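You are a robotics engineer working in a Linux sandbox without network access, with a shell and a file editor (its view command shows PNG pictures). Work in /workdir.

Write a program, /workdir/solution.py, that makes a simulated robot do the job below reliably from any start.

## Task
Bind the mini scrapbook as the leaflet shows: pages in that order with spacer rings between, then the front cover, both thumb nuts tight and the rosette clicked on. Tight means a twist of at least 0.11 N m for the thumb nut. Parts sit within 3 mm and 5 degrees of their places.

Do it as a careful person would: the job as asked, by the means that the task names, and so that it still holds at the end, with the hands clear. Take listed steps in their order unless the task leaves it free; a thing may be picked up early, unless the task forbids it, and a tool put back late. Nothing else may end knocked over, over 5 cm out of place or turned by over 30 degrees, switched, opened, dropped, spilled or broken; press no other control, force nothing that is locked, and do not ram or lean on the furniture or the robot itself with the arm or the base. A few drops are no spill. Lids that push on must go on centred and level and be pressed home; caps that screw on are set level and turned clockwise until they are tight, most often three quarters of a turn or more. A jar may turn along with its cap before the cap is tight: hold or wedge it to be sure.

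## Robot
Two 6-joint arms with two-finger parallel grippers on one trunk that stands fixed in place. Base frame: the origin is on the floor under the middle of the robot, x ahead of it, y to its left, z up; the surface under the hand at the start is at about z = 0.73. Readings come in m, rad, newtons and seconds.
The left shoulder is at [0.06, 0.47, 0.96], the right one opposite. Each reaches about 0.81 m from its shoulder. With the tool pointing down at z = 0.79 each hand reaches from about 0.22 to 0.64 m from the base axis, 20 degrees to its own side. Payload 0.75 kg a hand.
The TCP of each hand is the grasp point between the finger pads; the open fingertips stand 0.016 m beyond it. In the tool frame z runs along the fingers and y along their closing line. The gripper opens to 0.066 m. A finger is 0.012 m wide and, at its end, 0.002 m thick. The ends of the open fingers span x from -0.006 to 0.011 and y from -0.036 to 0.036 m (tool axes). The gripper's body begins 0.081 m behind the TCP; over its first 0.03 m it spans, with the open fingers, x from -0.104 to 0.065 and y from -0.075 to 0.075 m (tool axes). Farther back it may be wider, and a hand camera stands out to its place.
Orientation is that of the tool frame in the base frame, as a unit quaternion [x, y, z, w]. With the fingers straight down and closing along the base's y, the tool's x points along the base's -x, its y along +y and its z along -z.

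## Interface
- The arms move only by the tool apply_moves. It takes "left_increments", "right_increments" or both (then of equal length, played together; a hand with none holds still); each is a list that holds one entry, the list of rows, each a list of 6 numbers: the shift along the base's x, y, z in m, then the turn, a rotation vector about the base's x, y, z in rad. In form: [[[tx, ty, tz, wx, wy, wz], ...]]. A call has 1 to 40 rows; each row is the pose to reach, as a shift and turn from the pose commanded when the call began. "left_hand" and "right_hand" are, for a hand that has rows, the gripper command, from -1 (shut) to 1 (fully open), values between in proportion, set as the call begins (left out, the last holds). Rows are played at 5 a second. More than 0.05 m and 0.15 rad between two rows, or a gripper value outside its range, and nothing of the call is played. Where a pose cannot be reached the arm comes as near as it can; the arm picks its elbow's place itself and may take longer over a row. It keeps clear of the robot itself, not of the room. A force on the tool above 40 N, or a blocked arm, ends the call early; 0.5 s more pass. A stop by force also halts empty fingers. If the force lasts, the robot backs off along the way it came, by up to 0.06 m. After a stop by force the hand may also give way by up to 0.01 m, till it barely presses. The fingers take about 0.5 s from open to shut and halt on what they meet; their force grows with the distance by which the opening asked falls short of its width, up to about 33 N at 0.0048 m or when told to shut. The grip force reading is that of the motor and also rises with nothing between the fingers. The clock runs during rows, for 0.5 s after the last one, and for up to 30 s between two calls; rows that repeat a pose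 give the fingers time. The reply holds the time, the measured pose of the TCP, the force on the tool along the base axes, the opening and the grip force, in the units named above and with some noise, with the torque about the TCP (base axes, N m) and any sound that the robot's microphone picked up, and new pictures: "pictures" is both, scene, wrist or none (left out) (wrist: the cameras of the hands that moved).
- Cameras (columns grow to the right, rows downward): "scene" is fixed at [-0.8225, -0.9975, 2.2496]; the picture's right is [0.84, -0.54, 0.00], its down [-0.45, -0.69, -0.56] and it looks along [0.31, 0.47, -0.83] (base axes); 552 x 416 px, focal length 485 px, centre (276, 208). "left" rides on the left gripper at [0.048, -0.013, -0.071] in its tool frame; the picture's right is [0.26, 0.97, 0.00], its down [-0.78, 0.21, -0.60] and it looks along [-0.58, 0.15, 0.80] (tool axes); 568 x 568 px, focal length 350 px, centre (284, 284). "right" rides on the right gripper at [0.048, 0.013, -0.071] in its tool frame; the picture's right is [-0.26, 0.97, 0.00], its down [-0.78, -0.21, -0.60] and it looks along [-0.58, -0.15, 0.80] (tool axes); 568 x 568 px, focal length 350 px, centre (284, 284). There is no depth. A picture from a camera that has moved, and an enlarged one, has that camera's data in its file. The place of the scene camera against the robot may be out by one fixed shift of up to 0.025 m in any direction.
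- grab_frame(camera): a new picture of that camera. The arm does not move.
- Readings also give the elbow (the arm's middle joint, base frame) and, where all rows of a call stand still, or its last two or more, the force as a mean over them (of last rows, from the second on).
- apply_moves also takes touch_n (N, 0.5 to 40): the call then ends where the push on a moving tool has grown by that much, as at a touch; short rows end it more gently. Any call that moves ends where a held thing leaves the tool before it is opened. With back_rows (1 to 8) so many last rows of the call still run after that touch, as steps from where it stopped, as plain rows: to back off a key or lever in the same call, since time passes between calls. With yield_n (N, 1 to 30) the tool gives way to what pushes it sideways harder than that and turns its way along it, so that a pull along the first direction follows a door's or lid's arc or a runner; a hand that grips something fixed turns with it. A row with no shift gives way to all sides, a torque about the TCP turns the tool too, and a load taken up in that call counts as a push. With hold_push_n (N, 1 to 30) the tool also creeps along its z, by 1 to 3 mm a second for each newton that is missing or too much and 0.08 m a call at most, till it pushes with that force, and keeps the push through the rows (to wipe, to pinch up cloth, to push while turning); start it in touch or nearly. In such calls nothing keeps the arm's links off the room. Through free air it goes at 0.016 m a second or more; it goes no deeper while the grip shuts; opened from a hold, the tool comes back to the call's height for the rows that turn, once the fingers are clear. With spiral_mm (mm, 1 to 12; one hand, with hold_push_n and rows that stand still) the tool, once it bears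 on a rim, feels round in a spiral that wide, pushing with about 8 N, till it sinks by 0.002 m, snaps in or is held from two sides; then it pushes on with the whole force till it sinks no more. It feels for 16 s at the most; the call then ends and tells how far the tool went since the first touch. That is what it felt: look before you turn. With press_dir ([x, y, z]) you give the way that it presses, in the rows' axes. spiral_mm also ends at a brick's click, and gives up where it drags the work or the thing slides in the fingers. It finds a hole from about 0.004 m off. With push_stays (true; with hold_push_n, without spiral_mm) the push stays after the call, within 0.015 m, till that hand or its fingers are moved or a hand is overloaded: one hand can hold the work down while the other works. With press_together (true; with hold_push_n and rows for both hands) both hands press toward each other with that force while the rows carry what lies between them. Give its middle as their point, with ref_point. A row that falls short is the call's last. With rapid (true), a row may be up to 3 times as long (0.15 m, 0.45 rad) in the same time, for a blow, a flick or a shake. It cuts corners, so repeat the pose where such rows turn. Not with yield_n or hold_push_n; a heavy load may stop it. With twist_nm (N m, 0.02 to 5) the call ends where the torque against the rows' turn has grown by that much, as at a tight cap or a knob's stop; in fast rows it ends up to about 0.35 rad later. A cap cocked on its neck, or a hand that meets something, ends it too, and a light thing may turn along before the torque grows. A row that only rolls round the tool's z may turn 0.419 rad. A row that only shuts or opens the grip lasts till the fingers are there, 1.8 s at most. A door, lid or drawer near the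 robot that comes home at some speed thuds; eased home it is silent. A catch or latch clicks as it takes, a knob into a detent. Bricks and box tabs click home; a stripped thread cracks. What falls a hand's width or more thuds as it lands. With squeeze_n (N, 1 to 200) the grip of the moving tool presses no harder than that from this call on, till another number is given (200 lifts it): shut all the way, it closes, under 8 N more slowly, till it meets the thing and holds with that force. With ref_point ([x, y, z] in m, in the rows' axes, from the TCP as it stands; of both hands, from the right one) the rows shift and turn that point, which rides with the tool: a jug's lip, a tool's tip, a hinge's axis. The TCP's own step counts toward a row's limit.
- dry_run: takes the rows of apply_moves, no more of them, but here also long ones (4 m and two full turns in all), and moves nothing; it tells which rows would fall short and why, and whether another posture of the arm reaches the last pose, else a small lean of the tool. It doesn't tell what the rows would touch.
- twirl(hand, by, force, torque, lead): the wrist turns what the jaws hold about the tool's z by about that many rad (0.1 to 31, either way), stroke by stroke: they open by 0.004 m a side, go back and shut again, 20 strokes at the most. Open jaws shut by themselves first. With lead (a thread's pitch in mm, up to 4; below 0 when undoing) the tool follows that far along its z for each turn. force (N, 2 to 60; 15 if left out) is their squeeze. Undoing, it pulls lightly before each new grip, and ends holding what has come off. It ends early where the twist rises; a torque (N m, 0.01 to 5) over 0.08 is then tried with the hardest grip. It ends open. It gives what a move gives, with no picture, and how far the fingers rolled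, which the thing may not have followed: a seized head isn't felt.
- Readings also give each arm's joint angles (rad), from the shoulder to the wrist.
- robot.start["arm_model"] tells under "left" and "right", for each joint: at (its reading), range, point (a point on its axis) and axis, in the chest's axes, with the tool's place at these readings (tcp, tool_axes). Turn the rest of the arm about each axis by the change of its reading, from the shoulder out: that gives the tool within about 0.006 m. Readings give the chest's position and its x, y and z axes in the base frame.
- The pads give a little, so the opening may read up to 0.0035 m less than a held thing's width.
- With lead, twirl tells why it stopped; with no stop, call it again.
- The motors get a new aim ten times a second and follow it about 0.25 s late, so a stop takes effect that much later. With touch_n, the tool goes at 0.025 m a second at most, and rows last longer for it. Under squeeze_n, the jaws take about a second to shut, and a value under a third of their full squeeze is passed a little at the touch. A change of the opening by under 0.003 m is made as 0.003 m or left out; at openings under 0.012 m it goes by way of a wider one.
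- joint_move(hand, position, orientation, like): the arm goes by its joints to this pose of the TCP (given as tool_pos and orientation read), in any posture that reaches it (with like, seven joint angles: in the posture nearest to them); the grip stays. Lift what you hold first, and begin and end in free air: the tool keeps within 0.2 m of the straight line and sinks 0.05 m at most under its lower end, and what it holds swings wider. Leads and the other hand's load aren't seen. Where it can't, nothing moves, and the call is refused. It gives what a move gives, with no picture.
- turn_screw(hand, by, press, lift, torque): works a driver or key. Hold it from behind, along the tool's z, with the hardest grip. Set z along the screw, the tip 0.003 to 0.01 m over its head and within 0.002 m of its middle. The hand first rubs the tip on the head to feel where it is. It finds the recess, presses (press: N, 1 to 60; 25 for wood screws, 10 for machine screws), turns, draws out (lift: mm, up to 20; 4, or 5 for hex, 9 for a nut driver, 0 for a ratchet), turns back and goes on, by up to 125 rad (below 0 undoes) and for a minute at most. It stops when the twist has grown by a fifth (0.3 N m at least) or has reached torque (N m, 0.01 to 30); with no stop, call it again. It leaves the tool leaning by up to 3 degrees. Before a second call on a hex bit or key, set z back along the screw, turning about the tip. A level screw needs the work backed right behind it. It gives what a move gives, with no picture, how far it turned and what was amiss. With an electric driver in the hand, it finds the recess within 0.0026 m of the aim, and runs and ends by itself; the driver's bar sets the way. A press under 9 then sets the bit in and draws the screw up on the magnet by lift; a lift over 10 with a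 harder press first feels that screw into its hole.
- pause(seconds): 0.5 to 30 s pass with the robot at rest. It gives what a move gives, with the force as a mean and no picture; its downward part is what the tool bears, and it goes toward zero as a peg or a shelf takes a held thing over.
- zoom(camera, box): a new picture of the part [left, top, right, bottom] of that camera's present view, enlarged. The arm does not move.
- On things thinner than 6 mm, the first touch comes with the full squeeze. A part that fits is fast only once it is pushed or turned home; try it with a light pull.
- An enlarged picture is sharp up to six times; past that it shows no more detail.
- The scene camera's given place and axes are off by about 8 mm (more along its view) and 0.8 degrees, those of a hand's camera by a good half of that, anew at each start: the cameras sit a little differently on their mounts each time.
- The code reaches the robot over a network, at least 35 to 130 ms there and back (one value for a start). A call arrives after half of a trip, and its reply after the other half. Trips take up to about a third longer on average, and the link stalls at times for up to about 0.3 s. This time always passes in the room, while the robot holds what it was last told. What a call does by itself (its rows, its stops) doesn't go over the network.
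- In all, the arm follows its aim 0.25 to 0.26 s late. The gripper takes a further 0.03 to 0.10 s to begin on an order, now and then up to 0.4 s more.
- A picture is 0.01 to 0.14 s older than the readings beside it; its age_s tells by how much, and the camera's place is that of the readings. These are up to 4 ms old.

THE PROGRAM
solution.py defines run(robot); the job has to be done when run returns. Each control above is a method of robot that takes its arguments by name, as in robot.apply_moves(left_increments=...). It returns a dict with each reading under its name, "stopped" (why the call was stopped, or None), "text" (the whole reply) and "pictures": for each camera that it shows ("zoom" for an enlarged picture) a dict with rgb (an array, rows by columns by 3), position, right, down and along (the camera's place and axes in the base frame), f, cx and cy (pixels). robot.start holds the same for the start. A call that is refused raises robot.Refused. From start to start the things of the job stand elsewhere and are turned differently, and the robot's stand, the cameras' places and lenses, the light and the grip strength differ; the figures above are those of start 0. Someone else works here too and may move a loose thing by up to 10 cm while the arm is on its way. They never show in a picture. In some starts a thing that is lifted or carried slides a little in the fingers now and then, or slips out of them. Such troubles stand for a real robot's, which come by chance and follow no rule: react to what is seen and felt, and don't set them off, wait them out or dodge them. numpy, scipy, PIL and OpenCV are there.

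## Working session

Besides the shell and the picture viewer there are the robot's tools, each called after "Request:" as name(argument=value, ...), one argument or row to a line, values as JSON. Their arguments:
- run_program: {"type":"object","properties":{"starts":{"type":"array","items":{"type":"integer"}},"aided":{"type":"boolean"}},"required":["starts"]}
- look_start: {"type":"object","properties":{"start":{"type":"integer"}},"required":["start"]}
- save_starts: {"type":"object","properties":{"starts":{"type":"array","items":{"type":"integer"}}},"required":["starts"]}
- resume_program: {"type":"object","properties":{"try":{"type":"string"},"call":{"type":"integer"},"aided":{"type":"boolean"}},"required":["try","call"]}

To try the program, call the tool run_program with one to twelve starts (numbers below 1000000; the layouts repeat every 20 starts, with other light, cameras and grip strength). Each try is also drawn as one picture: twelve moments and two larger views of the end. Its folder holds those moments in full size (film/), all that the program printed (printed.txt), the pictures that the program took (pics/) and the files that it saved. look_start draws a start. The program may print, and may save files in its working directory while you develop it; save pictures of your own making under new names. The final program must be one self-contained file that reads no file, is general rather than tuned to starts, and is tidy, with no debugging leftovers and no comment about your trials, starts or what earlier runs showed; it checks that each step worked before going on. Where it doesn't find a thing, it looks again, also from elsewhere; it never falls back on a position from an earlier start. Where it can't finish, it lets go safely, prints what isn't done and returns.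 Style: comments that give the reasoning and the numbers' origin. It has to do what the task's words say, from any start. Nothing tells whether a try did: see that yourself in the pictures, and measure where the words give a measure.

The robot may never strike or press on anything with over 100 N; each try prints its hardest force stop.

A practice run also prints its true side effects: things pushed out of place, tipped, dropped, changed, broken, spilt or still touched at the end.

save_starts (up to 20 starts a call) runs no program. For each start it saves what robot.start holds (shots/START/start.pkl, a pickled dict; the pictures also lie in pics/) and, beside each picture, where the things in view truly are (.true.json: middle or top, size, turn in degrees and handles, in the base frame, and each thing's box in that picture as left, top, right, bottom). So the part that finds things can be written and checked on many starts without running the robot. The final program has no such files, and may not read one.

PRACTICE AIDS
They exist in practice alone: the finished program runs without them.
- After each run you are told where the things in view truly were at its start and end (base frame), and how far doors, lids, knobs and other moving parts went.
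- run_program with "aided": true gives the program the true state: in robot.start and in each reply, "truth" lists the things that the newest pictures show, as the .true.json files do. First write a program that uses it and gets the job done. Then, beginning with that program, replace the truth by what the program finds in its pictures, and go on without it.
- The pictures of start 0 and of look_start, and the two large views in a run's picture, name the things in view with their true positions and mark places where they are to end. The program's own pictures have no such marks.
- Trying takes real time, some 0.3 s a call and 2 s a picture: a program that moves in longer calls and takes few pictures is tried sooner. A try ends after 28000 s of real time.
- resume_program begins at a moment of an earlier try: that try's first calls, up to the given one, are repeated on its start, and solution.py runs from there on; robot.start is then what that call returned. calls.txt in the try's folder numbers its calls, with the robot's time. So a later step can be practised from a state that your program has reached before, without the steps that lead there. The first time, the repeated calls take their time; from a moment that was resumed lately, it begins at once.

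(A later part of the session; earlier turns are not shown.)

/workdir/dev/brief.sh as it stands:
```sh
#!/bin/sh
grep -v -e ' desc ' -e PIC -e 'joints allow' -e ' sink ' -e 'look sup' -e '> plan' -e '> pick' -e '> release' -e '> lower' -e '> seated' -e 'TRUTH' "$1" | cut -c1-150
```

```bash
cd /workdir && grep -e ' back [-0-9]' -e ' turn ' -e stance runs/027_start15/log.txt | cut -c1-130 | sed -n '1,30p;66,100p'; echo; grep -e ' back [-0-9]' -e ' turn ' -e stance runs/027_start0/log.txt | cut -c1-130 | head -40;  echo; grep -e ' back [-0-9]' -e ' turn ' -e stance runs/027_start1/log.txt | cut -c1-130 | head -16
```

```text
 178.1 > stance left thumb nut
 187.1  back -2.4 1.2 z0.0 az -19 lean 24 w 27.5 g 0 tw 0.03 e [  4 -19 -11  -9   0  10] [(548, 31, 809, 97, 0)]
 190.0 turn -2.4 0.4 z-2.9 az -64 lean 24 w 16.2 g 8 tw -0.00 e [ -2 -23 -13   9   8  -6] [(548, 32, 810, 49, 1)]
 190.0 > stance left thumb nut
 198.7  back -0.1 0.2 z2.5 az -19 lean 24 w 28.3 g 0 tw 0.01 e [  4 -11 -20  -6  16   8] [(547, 31, 809, 49, 0)]
 201.8 turn 0.3 0.2 z2.4 az -64 lean 24 w 16.4 g 9 tw -0.03 e [ -2 -18  -7   3   8   0] [(547, 33, 809, 3, 1)]
 203.8  back -2.0 1.1 z1.0 az -19 lean 24 w 27.4 g 0 tw 0.01 e [  4 -14 -17  -8   2  10] [(547, 32, 809, 3, 0)]
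 206.3 turn -0.5 0.7 z0.7 az -64 lean 24 w 16.4 g 10 tw 0.05 e [ -3 -18 -10  10   8  -9] [(548, 32, 810, -42, 1)]
 208.3  back -0.4 -0.5 z1.9 az -19 lean 24 w 27.4 g 0 tw 0.03 e [  3 -10 -24  -8  14   9] [(548, 31, 809, -42, 0)]
 210.9 turn 0.2 0.4 z1.8 az -64 lean 24 w 16.4 g 9 tw -0.05 e [ -4 -16 -13  11   8  -7] [(548, 32, 809, -86, 0)]
 212.9  back -0.3 -0.3 z4.8 az -19 lean 25 w 27.4 g 0 tw 0.02 e [  3  -7 -21  -7   8  11] [(548, 31, 808, -86, 0)]
 215.5 turn 0.9 0.3 z2.8 az -64 lean 25 w 16.4 g 10 tw -0.01 e [ -4 -12 -18   5  13  -7] [(548, 32, 808, -131, 0)]
 217.5  back 1.0 -1.2 z4.4 az -19 lean 25 w 27.4 g 0 tw -0.01 e [  3  -5 -29  -7  19   8] [(548, 32, 808, -131, 0)]
 220.0 turn 1.9 1.5 z4.6 az -64 lean 25 w 16.4 g 10 tw 0.01 e [ -3 -15  -7   8   5 -10] [(549, 32, 811, -176, 1)]
 222.0  back -1.1 0.6 z4.9 az -19 lean 24 w 27.4 g 0 tw 0.03 e [  4  -7 -18  -8   6   9] [(548, 31, 808, -176, 0)]
 224.7 turn 0.3 0.4 z1.9 az -64 lean 24 w 16.4 g 9 tw -0.00 e [ -3 -19  -6   6   8  -4] [(548, 32, 808, 138, 1)]
 226.5  back -2.1 0.8 z-0.6 az -19 lean 24 w 27.4 g 0 tw 0.01 e [  3 -12 -27  -4  14   8] [(548, 31, 808, 138, 0)]
 229.1 turn -1.3 1.3 z0.0 az -64 lean 24 w 16.4 g 10 tw -0.01 e [ -2 -15 -18   9  13  -9] [(550, 30, 809, 94, 1)]
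 231.1  back -0.1 -0.8 z3.0 az -19 lean 25 w 28.3 g 0 tw -0.00 e [  3 -11 -18  -8   3  12] [(548, 31, 808, 94, 0)]
 233.7 turn 2.1 0.9 z2.6 az -64 lean 25 w 16.4 g 10 tw -0.01 e [ -4 -17 -10   7   7  -7] [(549, 31, 809, 49, 0)]
 235.9  back -0.1 -0.5 z4.2 az -18 lean 25 w 27.4 g 0 tw 0.02 e [  0 -12 -13   3   4  -1] [(548, 31, 808, 49, 0)]
 238.5 turn 0.8 0.6 z2.5 az -64 lean 25 w 16.4 g 9 tw 0.02 e [ -2 -16 -11   2  10  -3] [(548, 32, 809, 4, 1)]
 240.3  back 0.1 0.2 z3.3 az -19 lean 25 w 27.4 g 0 tw 0.04 e [  4 -10 -20  -6  12  11] [(548, 31, 808, 4, 0)]
 243.1 turn 0.4 0.8 z2.1 az -64 lean 24 w 16.4 g 9 tw 0.01 e [ -4 -17 -10  10   7 -11] [(548, 32, 808, -41, 1)]
 245.1  back -0.9 0.8 z2.6 az -19 lean 24 w 27.4 g 0 tw 0.03 e [  6 -11 -19 -13   6  17] [(548, 31, 808, -41, 0)]
 247.6 turn 0.3 0.5 z2.3 az -64 lean 25 w 16.4 g 9 tw -0.01 e [ -2 -15 -13   4   9  -5] [(548, 32, 808, -86, 1)]
 249.6  back -0.5 0.2 z4.3 az -19 lean 24 w 27.4 g 0 tw 0.03 e [  4 -11 -14  -9  -1  13] [(548, 31, 808, -86, 0)]
 252.2 turn 0.8 0.8 z4.0 az -64 lean 25 w 16.4 g 9 tw 0.01 e [ -3 -15  -8   8   3  -5] [(548, 32, 810, -131, 1)]
 254.2  back -1.3 0.2 z3.4 az -19 lean 24 w 27.4 g 0 tw 0.02 e [  3 -10 -17  -6   6   8] [(548, 31, 808, -131, 0)]
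 257.0 turn -0.7 0.2 z3.6 az -64 lean 24 w 16.4 g 9 tw -0.02 e [ -3 -17  -2   9  -4  -8] [(547, 32, 808, -176, 1)]
 341.7 turn 2.5 -0.7 z1.1 az -64 lean 25 w 16.4 g 10 tw -0.03 e [ -7 -18 -12   9  13 -13] [(546, 32, 806, 94, 1)]
 341.7 > stance left thumb nut
 351.7  back -1.8 0.8 z0.7 az -19 lean 24 w 28.3 g 0 tw -0.02 e [  2 -14 -17  -3   6   6] [(546, 32, 806, 94, 0)]
 354.3 turn -0.7 -1.0 z-0.5 az -64 lean 24 w 16.4 g 9 tw -0.04 e [ -6 -19 -11  13   8 -15] [(546, 33, 806, 49, 1)]
 354.3 > stance left thumb nut
 363.6  back -0.9 0.1 z0.5 az -19 lean 24 w 28.3 g 0 tw 0.01 e [  3 -12 -14  -7   7   7] [(547, 32, 806, 48, 0)]
 366.4 turn -1.0 -0.6 z-1.2 az -64 lean 24 w 16.4 g 9 tw -0.01 e [ -3 -16 -12   4   5  -3] [(546, 33, 806, 3, 2)]
 366.4 > stance left thumb nut
 376.0  back -0.9 0.9 z5.1 az -18 lean 24 w 27.4 g 0 tw 0.01 e [  3 -12  -8  -5  -3   7] [(547, 32, 805, 3, 0)]
 378.7 turn 0.2 -0.0 z2.5 az -64 lean 25 w 16.4 g 10 tw -0.00 e [ -2 -17  -9  -1   8  -2] [(547, 33, 806, -41, 1)]
 381.1  back -0.6 0.8 z1.7 az -19 lean 24 w 27.4 g 0 tw 0.02 e [  4 -11 -23  -6  13   8] [(547, 32, 805, -42, 0)]
 383.7 turn -0.0 -0.1 z0.5 az -64 lean 24 w 16.4 g 9 tw -0.03 e [ -4 -15 -18   6  14  -5] [(548, 31, 805, -86, 0)]
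 385.8  back 0.2 -0.1 z2.4 az -19 lean 25 w 27.4 g 0 tw 0.01 e [  3 -10 -24  -5   9   7] [(548, 31, 805, -86, 0)]
 388.4 turn 1.4 0.9 z1.6 az -64 lean 25 w 16.4 g 9 tw 0.01 e [ -4 -13 -21  10  16  -9] [(549, 32, 805, -131, 1)]
 390.4  back 2.2 -2.5 z6.2 az -19 lean 25 w 27.4 g 0 tw -0.02 e [  2  -9 -18  -7  11   9] [(548, 31, 805, -132, 0)]
 393.0 turn 3.4 0.2 z3.0 az -65 lean 25 w 16.2 g 10 tw -0.00 e [ -5 -17 -11   3  10  -1] [(548, 32, 805, -176, 1)]
 395.0  back -0.5 0.5 z1.7 az -19 lean 24 w 28.3 g 0 tw 0.05 e [  4 -12 -21  -6  10   9] [(548, 31, 805, -176, 0)]
 397.6 turn -0.2 0.2 z-0.2 az -64 lean 24 w 16.4 g 9 tw -0.03 e [ -3 -20 -10   5   5  -8] [(547, 33, 806, 139, 1)]
 397.6 > stance left thumb nut
 406.7  back -1.4 0.4 z-0.6 az -19 lean 24 w 27.4 g 0 tw -0.02 e [  3 -14 -17  -6   8   8] [(547, 32, 805, 138, 0)]
 409.2 turn -0.8 0.4 z-0.4 az -64 lean 24 w 16.4 g 9 tw 0.01 e [ -3 -20  -2  11  -1 -12] [(547, 33, 807, 94, 1)]
 409.2 > stance left thumb nut
 418.6  back -1.9 0.5 z0.1 az -19 lean 24 w 28.3 g 0 tw 0.01 e [  3 -15 -17  -8   7   7] [(547, 31, 805, 93, 0)]
 421.3 turn -0.8 0.3 z0.1 az -65 lean 25 w 16.4 g 8 tw -0.00 e [ -1 -19 -11   1   8   3] [(548, 32, 806, 49, 1)]
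 421.3 > stance left thumb nut
 430.5  back -2.0 0.8 z0.1 az -19 lean 24 w 28.3 g 0 tw -0.02 e [  3 -17 -15  -5   5  10] [(548, 31, 805, 49, 0)]
 433.1 turn -2.9 -0.4 z-2.4 az -64 lean 24 w 16.4 g 8 tw -0.04 e [ -2 -20 -15   6   4  -5] [(547, 33, 806, 4, 1)]
 433.1 > stance left thumb nut
 442.4  back -1.0 0.1 z2.5 az -19 lean 24 w 27.4 g 0 tw 0.05 e [  4 -15  -9 -10   2  13] [(547, 32, 805, 3, 0)]
 444.9 turn 0.4 -0.6 z-0.2 az -64 lean 25 w 16.4 g 10 tw 0.01 e [ -4 -18 -13   4  15  -6] [(547, 32, 804, -41, 0)]
 444.9 > stance left thumb nut
 455.9  back -2.0 1.1 z1.0 az -7 lean 28 w 28.4 g 0 tw 0.05 e [  5 -12 -25 -11  14   9] [(547, 31, 805, -41, 0)]
 458.9 turn -2.3 -0.4 z-3.1 az -76 lean 28 w 16.4 g 9 tw -0.03 e [ -3 -17 -27   9  22  -2] [(546, 35, 806, -98, 3)]
 458.9 > stance left thumb nut
 468.7  back -2.4 0.9 z0.1 az -19 lean 24 w 27.4 g 0 tw 0.02 e [  4 -10 -29 -10  16   9] [(547, 31, 804, -98, 0)]

 161.0 > stance left thumb nut
 169.7  back -2.0 0.5 z-0.6 az -11 lean 14 w 27.6 g 0 tw -0.05 e [  1 -16 -17  -3   9   6] [(497, 31, 809, 122, 0)]
 172.7 turn -2.1 -1.7 z-0.6 az -79 lean 14 w 17.2 g 9 tw 0.03 e [ -4 -17 -13   9   1 -11] [(495, 31, 810, 58, 1)]
 175.2  back -1.4 -1.4 z0.8 az 0 lean 17 w 27.2 g 0 tw 0.02 e [  3 -16 -22 -14  16  14] [(497, 31, 809, 58, 0)]
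 178.2 turn 1.3 -0.6 z5.1 az -91 lean 18 w 16.4 g 10 tw 0.02 e [ -4 -15  -8   1  -2  -4] [(497, 31, 817, -22, 2)]
 181.2  back -1.2 -0.1 z1.9 az -11 lean 14 w 28.4 g 0 tw 0.04 e [  2 -17  -6  -6  -2  11] [(497, 31, 809, -22, 0)]
 184.3 turn -1.1 -0.7 z0.7 az -79 lean 14 w 16.4 g 9 tw 0.02 e [ -2 -17 -10   2   1  -3] [(496, 33, 809, -101, 1)]
 186.6  back -0.6 -1.0 z2.9 az 1 lean 17 w 27.2 g 0 tw 0.03 e [  2 -16 -15  -6  11   3] [(497, 31, 808, -101, 0)]
 189.5 turn -1.1 -0.3 z3.1 az -91 lean 17 w 16.4 g 10 tw 0.02 e [ -3 -20  -2   9  -7  -9] [(497, 33, 813, 157, 2)]
 191.8  back -3.4 1.4 z0.5 az 0 lean 16 w 27.2 g 0 tw 0.04 e [  2 -15 -21 -11   9  16] [(497, 31, 808, 157, 0)]
 194.4 turn -2.4 -1.7 z0.5 az -90 lean 16 w 16.0 g 9 tw 0.00 e [ -4 -17 -17  12   6 -17] [(495, 32, 812, 68, 1)]
 194.4 > stance left thumb nut
 204.0  back -2.6 1.0 z-1.0 az -11 lean 14 w 28.0 g 0 tw -0.00 e [  2 -17 -17  -4   6   7] [(497, 31, 808, 68, 0)]
 207.7 turn -0.4 -0.9 z1.6 az -80 lean 14 w 16.4 g 9 tw 0.04 e [ -3 -20  -3   2  -2  -2] [(497, 30, 810, -9, 1)]
 210.3  back -2.8 0.5 z2.0 az 1 lean 16 w 27.2 g 0 tw -0.01 e [  1 -18 -14  -6   6   6] [(497, 31, 808, -9, 0)]
 212.7 turn -1.6 -1.4 z0.5 az -90 lean 16 w 16.4 g 9 tw -0.01 e [ -5 -19 -15  12   9 -20] [(495, 31, 811, -112, 1)]
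 212.7 > stance left thumb nut
 222.6  back -2.7 0.5 z-5.9 az -11 lean 14 w 28.4 g 0 tw -0.01 e [  1 -26 -13  -5   9   4] [(497, 31, 808, -113, 0)]
 225.6 turn -1.7 -2.3 z-4.3 az -79 lean 14 w 14.4 g 8 tw -0.02 e [ -6 -25  -9   9   1 -14] [(495, 29, 812, 170, 3)]
 225.6 > stance left thumb nut
 235.4  back -4.8 1.2 z-5.0 az 0 lean 16 w 27.6 g 0 tw 0.05 e [  0 -24 -19 -11   7  12] [(497, 31, 807, 170, 0)]
 238.2 turn -2.8 -2.4 z-4.0 az -91 lean 16 w 14.4 g 8 tw 0.03 e [ -4 -24 -14  11   2 -13] [(494, 32, 813, 69, 4)]
 238.2 > stance left thumb nut
 248.4  back -2.7 -1.3 z-0.6 az 0 lean 17 w 27.6 g 0 tw 0.03 e [  0 -16 -17 -10  13  12] [(497, 31, 807, 70, 0)]
 251.1 turn -1.2 -1.1 z-0.8 az -90 lean 17 w 16.4 g 9 tw -0.02 e [ -4 -16 -14  10   7 -17] [(496, 31, 812, -22, 2)]
 251.1 > stance left thumb nut
 261.1  back -2.6 -1.0 z-0.3 az -11 lean 14 w 27.2 g 0 tw -0.02 e [ -1 -15 -17  -3  10   3] [(498, 31, 807, -22, 0)]
 264.3 turn -1.6 -1.0 z0.6 az -79 lean 14 w 16.4 g 10 tw 0.00 e [ -4 -15 -11   9   1  -9] [(496, 32, 808, -101, 1)]
 266.5  back -2.3 -1.3 z0.6 az 0 lean 17 w 27.2 g 0 tw 0.04 e [  2 -16 -21 -15  15  15] [(496, 31, 807, -101, 0)]
 269.4 turn -1.2 -1.1 z1.4 az -91 lean 17 w 16.4 g 9 tw -0.01 e [ -3 -13 -22   7   9  -9] [(496, 33, 811, 158, 2)]
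 269.4 > stance left thumb nut
 280.1  back -2.6 -0.1 z-3.9 az -11 lean 14 w 27.2 g 0 tw -0.01 e [  1 -18 -22  -7  16   4] [(497, 31, 807, 158, 0)]
 283.3 turn -2.6 -1.9 z-1.9 az -79 lean 14 w 16.0 g 9 tw 0.03 e [ -2 -19 -12   3  -2  -9] [(495, 30, 810, 80, 2)]
 283.3 > stance left thumb nut
 293.6  back -3.7 0.0 z-1.6 az -11 lean 14 w 28.0 g 0 tw 0.02 e [ -1 -16 -19  -4   6   2] [(496, 31, 806, 80, 0)]
 296.8 turn -1.3 -0.7 z-0.1 az -79 lean 14 w 17.2 g 9 tw 0.02 e [ -4 -17 -12   9   5 -12] [(497, 31, 807, 14, 0)]
 299.5  back -2.1 -1.8 z2.5 az 0 lean 17 w 27.2 g 0 tw 0.04 e [  2 -15 -17 -16  10  13] [(497, 31, 806, 14, 0)]
 302.4 turn -1.0 -1.0 z1.3 az -90 lean 17 w 16.4 g 9 tw -0.01 e [ -4 -17 -16   8   3 -13] [(496, 32, 810, -67, 1)]
 302.4 > stance left thumb nut
 312.6  back -4.2 0.5 z-1.4 az 0 lean 17 w 27.2 g 0 tw 0.05 e [  2 -17 -23 -15  11  12] [(496, 31, 806, -68, 0)]

 161.4 > stance right thumb nut
 170.8  back -1.7 1.4 z-4.0 az 107 lean 8 w 28.1 g 0 tw 0.04 e [ -3 -22 -15   9  10 -15] [(446, -19, 809, 57, 0)]
 173.7 turn -1.7 -0.5 z-2.5 az -7 lean 8 w 17.2 g 9 tw -0.01 e [  3 -27   2 -12  -3  20] [(446, -20, 811, -57, 2)]
 173.7 > stance right thumb nut
 184.7  back -1.3 0.2 z5.0 az 118 lean 12 w 27.4 g 0 tw 0.02 e [ -3 -13  -6  12   0 -16] [(447, -19, 809, -57, 0)]
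 187.6 turn -1.2 0.2 z2.3 az -18 lean 12 w 16.5 g 9 tw -0.04 e [  4 -19  -3 -15   2  21] [(446, -19, 812, -175, 3)]
 190.2  back -1.5 0.8 z1.7 az 118 lean 11 w 27.4 g 0 tw 0.00 e [ -3 -14 -14  10   9 -11] [(448, -19, 808, -176, 0)]
 193.2 turn -1.5 -0.4 z0.9 az -18 lean 11 w 16.2 g 9 tw -0.05 e [  4 -19  -7 -13   6  17] [(446, -19, 810, 50, 2)]
 195.5  back -0.3 -1.0 z2.0 az 118 lean 12 w 27.4 g 0 tw 0.04 e [ -5 -15 -10  14  11 -18] [(448, -19, 808, 50, 0)]
 198.3 turn -1.1 0.8 z2.8 az -18 lean 12 w 16.2 g 10 tw -0.01 e [  3 -20   2 -11  -4  18] [(445, -18, 811, -85, 3)]
 201.0  back 1.9 13.7 z2.5 az 128 lean 7 w 27.4 g 0 tw -0.00 e [  6 -17   2   6   8 -17] [(435, -19, 815, -84, 10)]
 204.1 turn -0.1 -20.5 z0.5 az -26 lean 2 w 13.9 g 9 tw 0.06 e [ -4 -21   7   7   2   5] [(446, -42, 817, 131, 13)]
 206.9  back 1.1 17.8 z-1.9 az 125 lean 2 w 28.1 g 0 tw -0.03 e [  2 -23   2   1   2  -5] [(434, -22, 818, 155, 5)]
 210.1 turn 2.6 -16.9 z-0.3 az -25 lean 2 w 13.2 g 8 tw 0.01 e [ -5 -24  10  12  -6   7] [(444, -37, 821, -2, 6)]
 210.1 > stance right thumb nut
 220.8  back -0.0 0.1 z2.5 az 107 lean 8 w 27.1 g 0 tw 0.02 e [ -5 -15  -7   9   4 -14] [(441, -43, 816, -2, 0)]
```

```bash
cd /workdir && grep -e ' back [-0-9]' -e ' turn ' -e stance runs/027_start6/log.txt | cut -c1-150 | sed -n '1,40p'; grep -c stance runs/027_start*/log.txt;  dev/brief.sh runs/027_start6/log.txt | grep -A14 '> tighten' | cut -c1-150; head -c 1500 runs/027_start6/calls.txt; grep -n 'rapid' runs/027_start6/calls.txt | head -3 | cut -c1-900
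```

```text
 178.3 > stance right thumb nut
 187.5  back -1.1 1.0 z0.6 az 66 lean 24 w 27.8 g 0 tw 0.02 e [ -4 -17 -16   8   9 -10] [(546, -19, 809, 89, 0)]
 190.0 turn -0.7 -1.3 z4.2 az 20 lean 24 w 16.3 g 9 tw 0.02 e [  4 -16  -5  -6  -3   6] [(547, -19, 812, 43, 1)]
 192.0  back -0.7 -0.4 z2.0 az 65 lean 24 w 27.4 g 0 tw 0.01 e [ -4 -15 -17   9  15  -9] [(547, -19, 809, 43, 0)]
 194.6 turn -1.3 -1.3 z3.7 az 20 lean 24 w 16.3 g 10 tw -0.01 e [  5 -18  -1 -12  -8  15] [(547, -20, 812, -2, 1)]
 196.8  back -1.1 0.3 z3.3 az 65 lean 24 w 28.1 g 0 tw 0.06 e [ -5 -16  -8  12   6 -12] [(548, -19, 809, -2, 0)]
 199.6 turn -2.0 -1.7 z1.7 az 20 lean 24 w 16.3 g 8 tw 0.00 e [  3 -15 -14  -3   5   6] [(548, -20, 811, -47, 1)]
 201.4  back 0.3 0.4 z2.9 az 66 lean 24 w 27.4 g 0 tw 0.05 e [ -5 -15 -14   9   4  -7] [(548, -19, 809, -47, 0)]
 204.0 turn 2.5 -1.3 z4.8 az 20 lean 25 w 16.3 g 9 tw 0.01 e [  6 -15 -10  -4   8   7] [(548, -19, 811, -92, 1)]
 206.0  back 1.4 -1.1 z5.7 az 66 lean 25 w 27.4 g 0 tw 0.01 e [ -4 -18   0  10   3 -11] [(547, -19, 808, -92, 0)]
 208.6 turn 1.2 -0.1 z4.8 az 20 lean 25 w 16.3 g 10 tw -0.00 e [  4 -15  -9  -5   9   7] [(547, -19, 808, -137, 0)]
 210.7  back -1.3 0.7 z2.3 az 66 lean 24 w 27.4 g 0 tw 0.02 e [ -4 -15 -13   8   2  -6] [(547, -19, 808, -137, 0)]
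 213.2 turn -0.1 -0.7 z3.2 az 20 lean 24 w 16.3 g 9 tw -0.04 e [  4 -13 -17  -4  10   1] [(548, -19, 809, 177, 1)]
 215.2  back 0.3 0.7 z3.7 az 66 lean 25 w 27.4 g 0 tw -0.01 e [ -5 -13 -16   8   3  -8] [(548, -19, 808, 177, 0)]
 218.0 turn 2.4 -0.2 z5.7 az 20 lean 25 w 16.3 g 10 tw 0.03 e [  5 -12 -13  -5   9   8] [(547, -19, 808, 133, 0)]
 219.8  back 0.6 -0.1 z5.6 az 66 lean 24 w 27.4 g 0 tw 0.06 e [ -5 -16  -4  11  -1 -11] [(546, -19, 808, 132, 0)]
 222.4 turn 1.9 -0.7 z6.1 az 20 lean 25 w 16.3 g 10 tw 0.04 e [  6 -12 -11  -8   9  12] [(547, -19, 809, 87, 1)]
 222.4 > stance right thumb nut
 230.9  back -1.1 0.5 z2.6 az 66 lean 24 w 28.1 g 0 tw -0.06 e [ -5 -15 -10  13   2 -12] [(547, -19, 808, 87, 0)]
 233.5 turn 0.4 -0.8 z4.5 az 20 lean 24 w 16.3 g 9 tw 0.01 e [  4 -16  -3  -5   1   7] [(547, -19, 810, 42, 0)]
 235.4  back -0.9 -0.4 z2.9 az 66 lean 24 w 27.4 g 0 tw 0.01 e [ -3 -16  -7  11   6  -6] [(547, -19, 808, 42, 0)]
 238.0 turn -1.3 -1.2 z3.7 az 20 lean 24 w 16.3 g 9 tw -0.03 e [  3 -15  -7  -4  -1   6] [(547, -20, 810, -3, 0)]
 240.0  back -0.4 -0.3 z3.0 az 65 lean 24 w 27.4 g 0 tw -0.01 e [ -3 -13 -14   8  11  -9] [(547, -19, 808, -3, 0)]
 243.0 turn -0.1 -1.5 z4.2 az 20 lean 24 w 16.3 g 10 tw 0.00 e [  4 -18   0  -1  -6   4] [(547, -20, 811, -48, 1)]
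 244.8  back -3.7 1.5 z-0.1 az 66 lean 23 w 28.1 g 0 tw 0.00 e [ -4 -14 -18  10   4 -10] [(548, -19, 808, -47, 0)]
 247.4 turn -2.9 -2.0 z1.7 az 20 lean 23 w 16.3 g 8 tw -0.02 e [  4 -18  -4  -7  -7  10] [(547, -20, 811, -92, 1)]
 249.4  back -1.8 0.0 z1.2 az 66 lean 24 w 28.1 g 0 tw -0.01 e [ -3 -19  -6  12  -1 -12] [(548, -19, 808, -92, 0)]
 252.1 turn 0.7 -1.0 z4.0 az 20 lean 24 w 16.3 g 8 tw 0.01 e [  4 -18  -1  -4   2   5] [(547, -19, 810, -138, 1)]
 254.1  back -1.9 1.0 z-0.2 az 65 lean 24 w 27.4 g 0 tw -0.02 e [ -5 -17 -15  11  10 -12] [(548, -19, 808, -138, 0)]
 256.7 turn -1.8 -1.6 z-0.3 az 20 lean 24 w 16.3 g 9 tw -0.01 e [  5 -20  -9 -10   4   8] [(548, -20, 810, 178, 0)]
 258.7  back 1.2 -0.6 z2.7 az 65 lean 24 w 28.1 g 0 tw 0.02 e [ -5 -20  -2  14   4 -15] [(548, -19, 807, 178, 0)]
 261.5 turn 1.6 -0.8 z3.2 az 20 lean 25 w 16.3 g 9 tw -0.02 e [  6 -17  -7  -7   6  11] [(547, -19, 808, 133, 0)]
 263.5  back -1.1 -0.0 z3.1 az 65 lean 24 w 27.4 g 0 tw 0.01 e [ -4 -16  -7  13  -2 -15] [(547, -19, 807, 133, 0)]
 266.2 turn 0.1 -1.0 z3.9 az 20 lean 24 w 16.3 g 10 tw -0.01 e [  5 -16  -4  -7  -1   9] [(547, -20, 810, 88, 1)]
 268.2  back 0.1 -0.7 z2.3 az 65 lean 24 w 27.4 g 0 tw 0.01 e [ -4 -18  -6  13  10 -15] [(548, -19, 807, 88, 0)]
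 270.8 turn -0.7 -1.4 z3.2 az 20 lean 24 w 16.3 g 9 tw -0.01 e [  5 -22   6 -11 -10  12] [(547, -20, 809, 43, 0)]
 272.8  back -4.2 1.2 z-4.3 az 66 lean 23 w 27.4 g 0 tw 0.01 e [ -2 -20 -21   4  14  -4] [(547, -19, 807, 43, 0)]
 275.5 turn -4.4 -1.7 z-4.9 az 20 lean 23 w 16.3 g 9 tw -0.00 e [  2 -18 -26  -1  17   2] [(547, -20, 809, 0, 2)]
 275.5 > stance right thumb nut
 284.2  back -1.7 1.4 z-1.4 az 66 lean 24 w 28.5 g 0 tw 0.01 e [ -4 -18 -18   4   9  -6] [(547, -19, 807, 0, 0)]
runs/027_start0/log.txt:27
runs/027_start1/log.txt:17
runs/027_start15/log.txt:37
runs/027_start6/log.txt:22
 446.3 > tighten right thumb nut
 448.4  back -0.6 -0.2 z-2.3 az 54 lean 23 w 27.8 g 0 tw 0.01 e [ -4 -16  -8  12   4 -10] [(548, -19, 804, 96, 0)]
 450.0 TEXT stopped in row 5 (right hand): the torque grew by the amount asked; the commanded pose is now the measured one
 450.8 turn 0.6 -0.7 z-2.3 az 52 lean 23 w 16.6 g 33 tw -0.04 e [  1 -18  -4  -5   0   5] [(548, -18, 804, 92, 1)]
 450.8 > stance right thumb nut
 459.4  back 1.0 -0.3 z-0.3 az 54 lean 23 w 27.8 g 0 tw -0.02 e [ -2 -17  -9   1   5   1] [(547, -19, 804, 91, 0)]
 461.1 TEXT stopped in row 5 (right hand): the torque grew by the amount asked; the commanded pose is now the measured one
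 461.9 turn 0.1 -0.5 z-2.2 az 49 lean 23 w 16.6 g 33 tw 0.01 e [  2 -16  -7  -7  -1   9] [(547, -19, 804, 89, 0)]
 463.3  back 0.3 0.2 z0.0 az 54 lean 23 w 27.8 g 0 tw 0.01 e [ -3 -16  -7   5  -1  -9] [(547, -19, 804, 89, 0)]
 465.0 TEXT stopped in row 5 (right hand): the torque grew by the amount asked; the commanded pose is now the measured one
 465.8 turn 1.9 -0.2 z1.3 az 51 lean 23 w 16.6 g 33 tw -0.04 e [  0 -16  -7  -1   0   3] [(547, -19, 804, 90, 1)]
 467.2  back -2.0 1.4 z-1.9 az 54 lean 22 w 27.8 g 0 tw -0.00 e [ -5 -21   0   6   0  -5] [(546, -19, 804, 90, 0)]
 468.8 TEXT stopped in row 5 (right hand): the torque grew by the amount asked; the commanded pose is now the measured one
 469.6 turn -2.5 0.1 z-2.3 az 52 lean 22 w 16.6 g 33 tw -0.02 e [  1 -19  -2  -1  -2   6] [(546, -19, 804, 90, 0)]
 469.6 < tighten True
--
 797.8 > tighten right thumb nut
 800.4  back -1.5 -0.6 z-2.0 az 56 lean 16 w 27.4 g 0 tw 0.03 e [ -2 -18 -14   8   8  -6] [(510, -19, 805, 124, 0), (548, -19, 804, 88, 0)]
 802.8 turn -1.6 -0.8 z0.7 az 34 lean 16 w 15.9 g 33 tw -0.01 e [  4 -18  -3  -7  -7   7] [(510, -19, 808, 101, 0), (548, -20, 807, 88, 0)]
 804.7  back -2.4 0.3 z1.3 az 56 lean 16 w 27.8 g 0 tw -0.01 e [ -4 -18  -1   9 -10 -10] [(510, -19, 805, 101, 0), (548, -19, 804, 88, 0)]
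 807.1 turn -1.9 -0.3 z0.6 az 34 lean 16 w 16.6 g 33 tw -0.05 e [  3 -15 -10  -6   2   8] [(509, -19, 805, 78, 0), (547, -19, 804, 88, 0)]
 809.1  back -1.0 -0.8 z-0.4 az 56 lean 17 w 27.8 g 0 tw 0.01 e [ -2 -17 -11   7   2 -11] [(509, -19, 805, 78, 0), (547, -19, 804, 88, 0)]
 811.1 turn -0.8 -0.7 z-0.6 az 34 lean 17 w 15.9 g 32 tw 0.01 e [  2 -15 -15   0   6   5] [(509, -19, 805, 56, 0), (547, -19, 804, 88, 0)]
 813.1  back 0.7 -1.3 z0.4 az 56 lean 17 w 27.8 g 0 tw 0.04 e [ -2 -18  -8   9   1  -7] [(509, -19, 805, 56, 0), (547, -19, 804, 89, 0)]
 815.1 turn 0.5 -0.7 z-0.0 az 34 lean 17 w 16.6 g 33 tw -0.04 e [  3 -16 -12  -3   3   5] [(509, -19, 805, 33, 0), (547, -19, 804, 88, 0)]
 816.9  back -0.6 -0.8 z-0.3 az 56 lean 17 w 27.8 g 0 tw 0.03 e [ -2 -17 -11   8   1  -9] [(509, -19, 805, 33, 0), (547, -19, 804, 89, 0)]
 818.9 turn -0.5 -0.4 z-0.1 az 34 lean 17 w 15.9 g 33 tw 0.04 e [  2 -19  -6  -1  -5   4] [(508, -19, 805, 10, 0), (546, -19, 805, 88, 0)]
 820.9  back 0.3 -0.4 z1.9 az 56 lean 17 w 27.8 g 0 tw 0.02 e [ -4 -17  -3  10   1 -11] [(509, -19, 805, 10, 0), (547, -19, 804, 89, 0)]
 823.2 turn 0.4 -0.5 z1.3 az 34 lean 17 w 16.6 g 33 tw 0.02 e [  3 -16  -8  -3   6  10] [(509, -19, 805, -13, 0), (547, -19, 804, 88, 0)]
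 825.2  back -0.3 0.1 z2.1 az 56 lean 16 w 27.8 g 0 tw 0.01 e [ -5 -18   0  12  -6 -13] [(509, -19, 805, -13, 0), (547, -19, 804, 88, 0)]
 827.7 turn 0.5 -0.4 z1.9 az 34 lean 17 w 15.9 g 33 tw -0.01 e [  3 -16  -6  -3   3   3] [(509, -19, 805, -35, 0), (547, -19, 804, 88, 0)]
1 0.8 s joint_move
2 1.6 s joint_move
3 3.8 s apply_moves
4 5.4 s apply_moves
5 5.4 s grab_frame
6 8.4 s apply_moves
7 8.5 s grab_frame
8 11.0 s apply_moves
9 11.1 s grab_frame
10 13.5 s apply_moves
11 13.5 s grab_frame
12 16.0 s apply_moves
13 16.1 s grab_frame
14 18.6 s apply_moves
15 18.6 s grab_frame
16 20.9 s apply_moves
17 20.9 s grab_frame
18 23.6 s apply_moves
19 23.7 s grab_frame
20 26.9 s apply_moves
21 27.0 s grab_frame
22 29.4 s apply_moves
23 31.2 s apply_moves
24 31.2 s grab_frame
25 34.6 s apply_moves
26 34.7 s grab_frame
27 37.3 s apply_moves
28 37.4 s grab_frame
29 39.7 s apply_moves
30 39.8 s grab_frame
31 42.3 s apply_moves
32 42.4 s grab_frame
33 44.8 s apply_moves
34 44.9 s grab_frame
35 47.3 s apply_moves
36 47.4 s grab_frame
37 49.9 s apply_moves
38 49.9 s grab_frame
39 53.2 s apply_moves
40 53.2 s grab_frame
41 56.8 s apply_moves
42 56.8 s zoom
43 58.4 s apply_moves
44 59.8 s apply_moves
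45 60.6 s apply_moves
46 61.4 s apply_moves
47 62.1 s apply_moves
48 63.9 s apply_moves
49 64.0 s zoom
50 65.4 s apply_moves
51 67.8 s apply_moves
52 67.9 s zoom
53 68.9 s apply_moves
54 69.9 s apply_moves
55 70.9 s apply_moves
56 71.9 s apply_moves
57 72.7 s apply_moves
58 73.4 s apply_moves
59 74.2 s apply_moves
60 75.2 s apply_moves
61 76.0 s apply_moves
62 76.0 s zoom
63 77.8 s apply_moves
64 79.2 s apply_moves
65 80.3 s apply_moves
66 81.1 s apply_moves
67 81.9 s apply_moves
68 82.7 s apply_moves
69 83.5 s apply_moves
70 84.2 s apply_moves
71 85.0 s apply_moves
72
```

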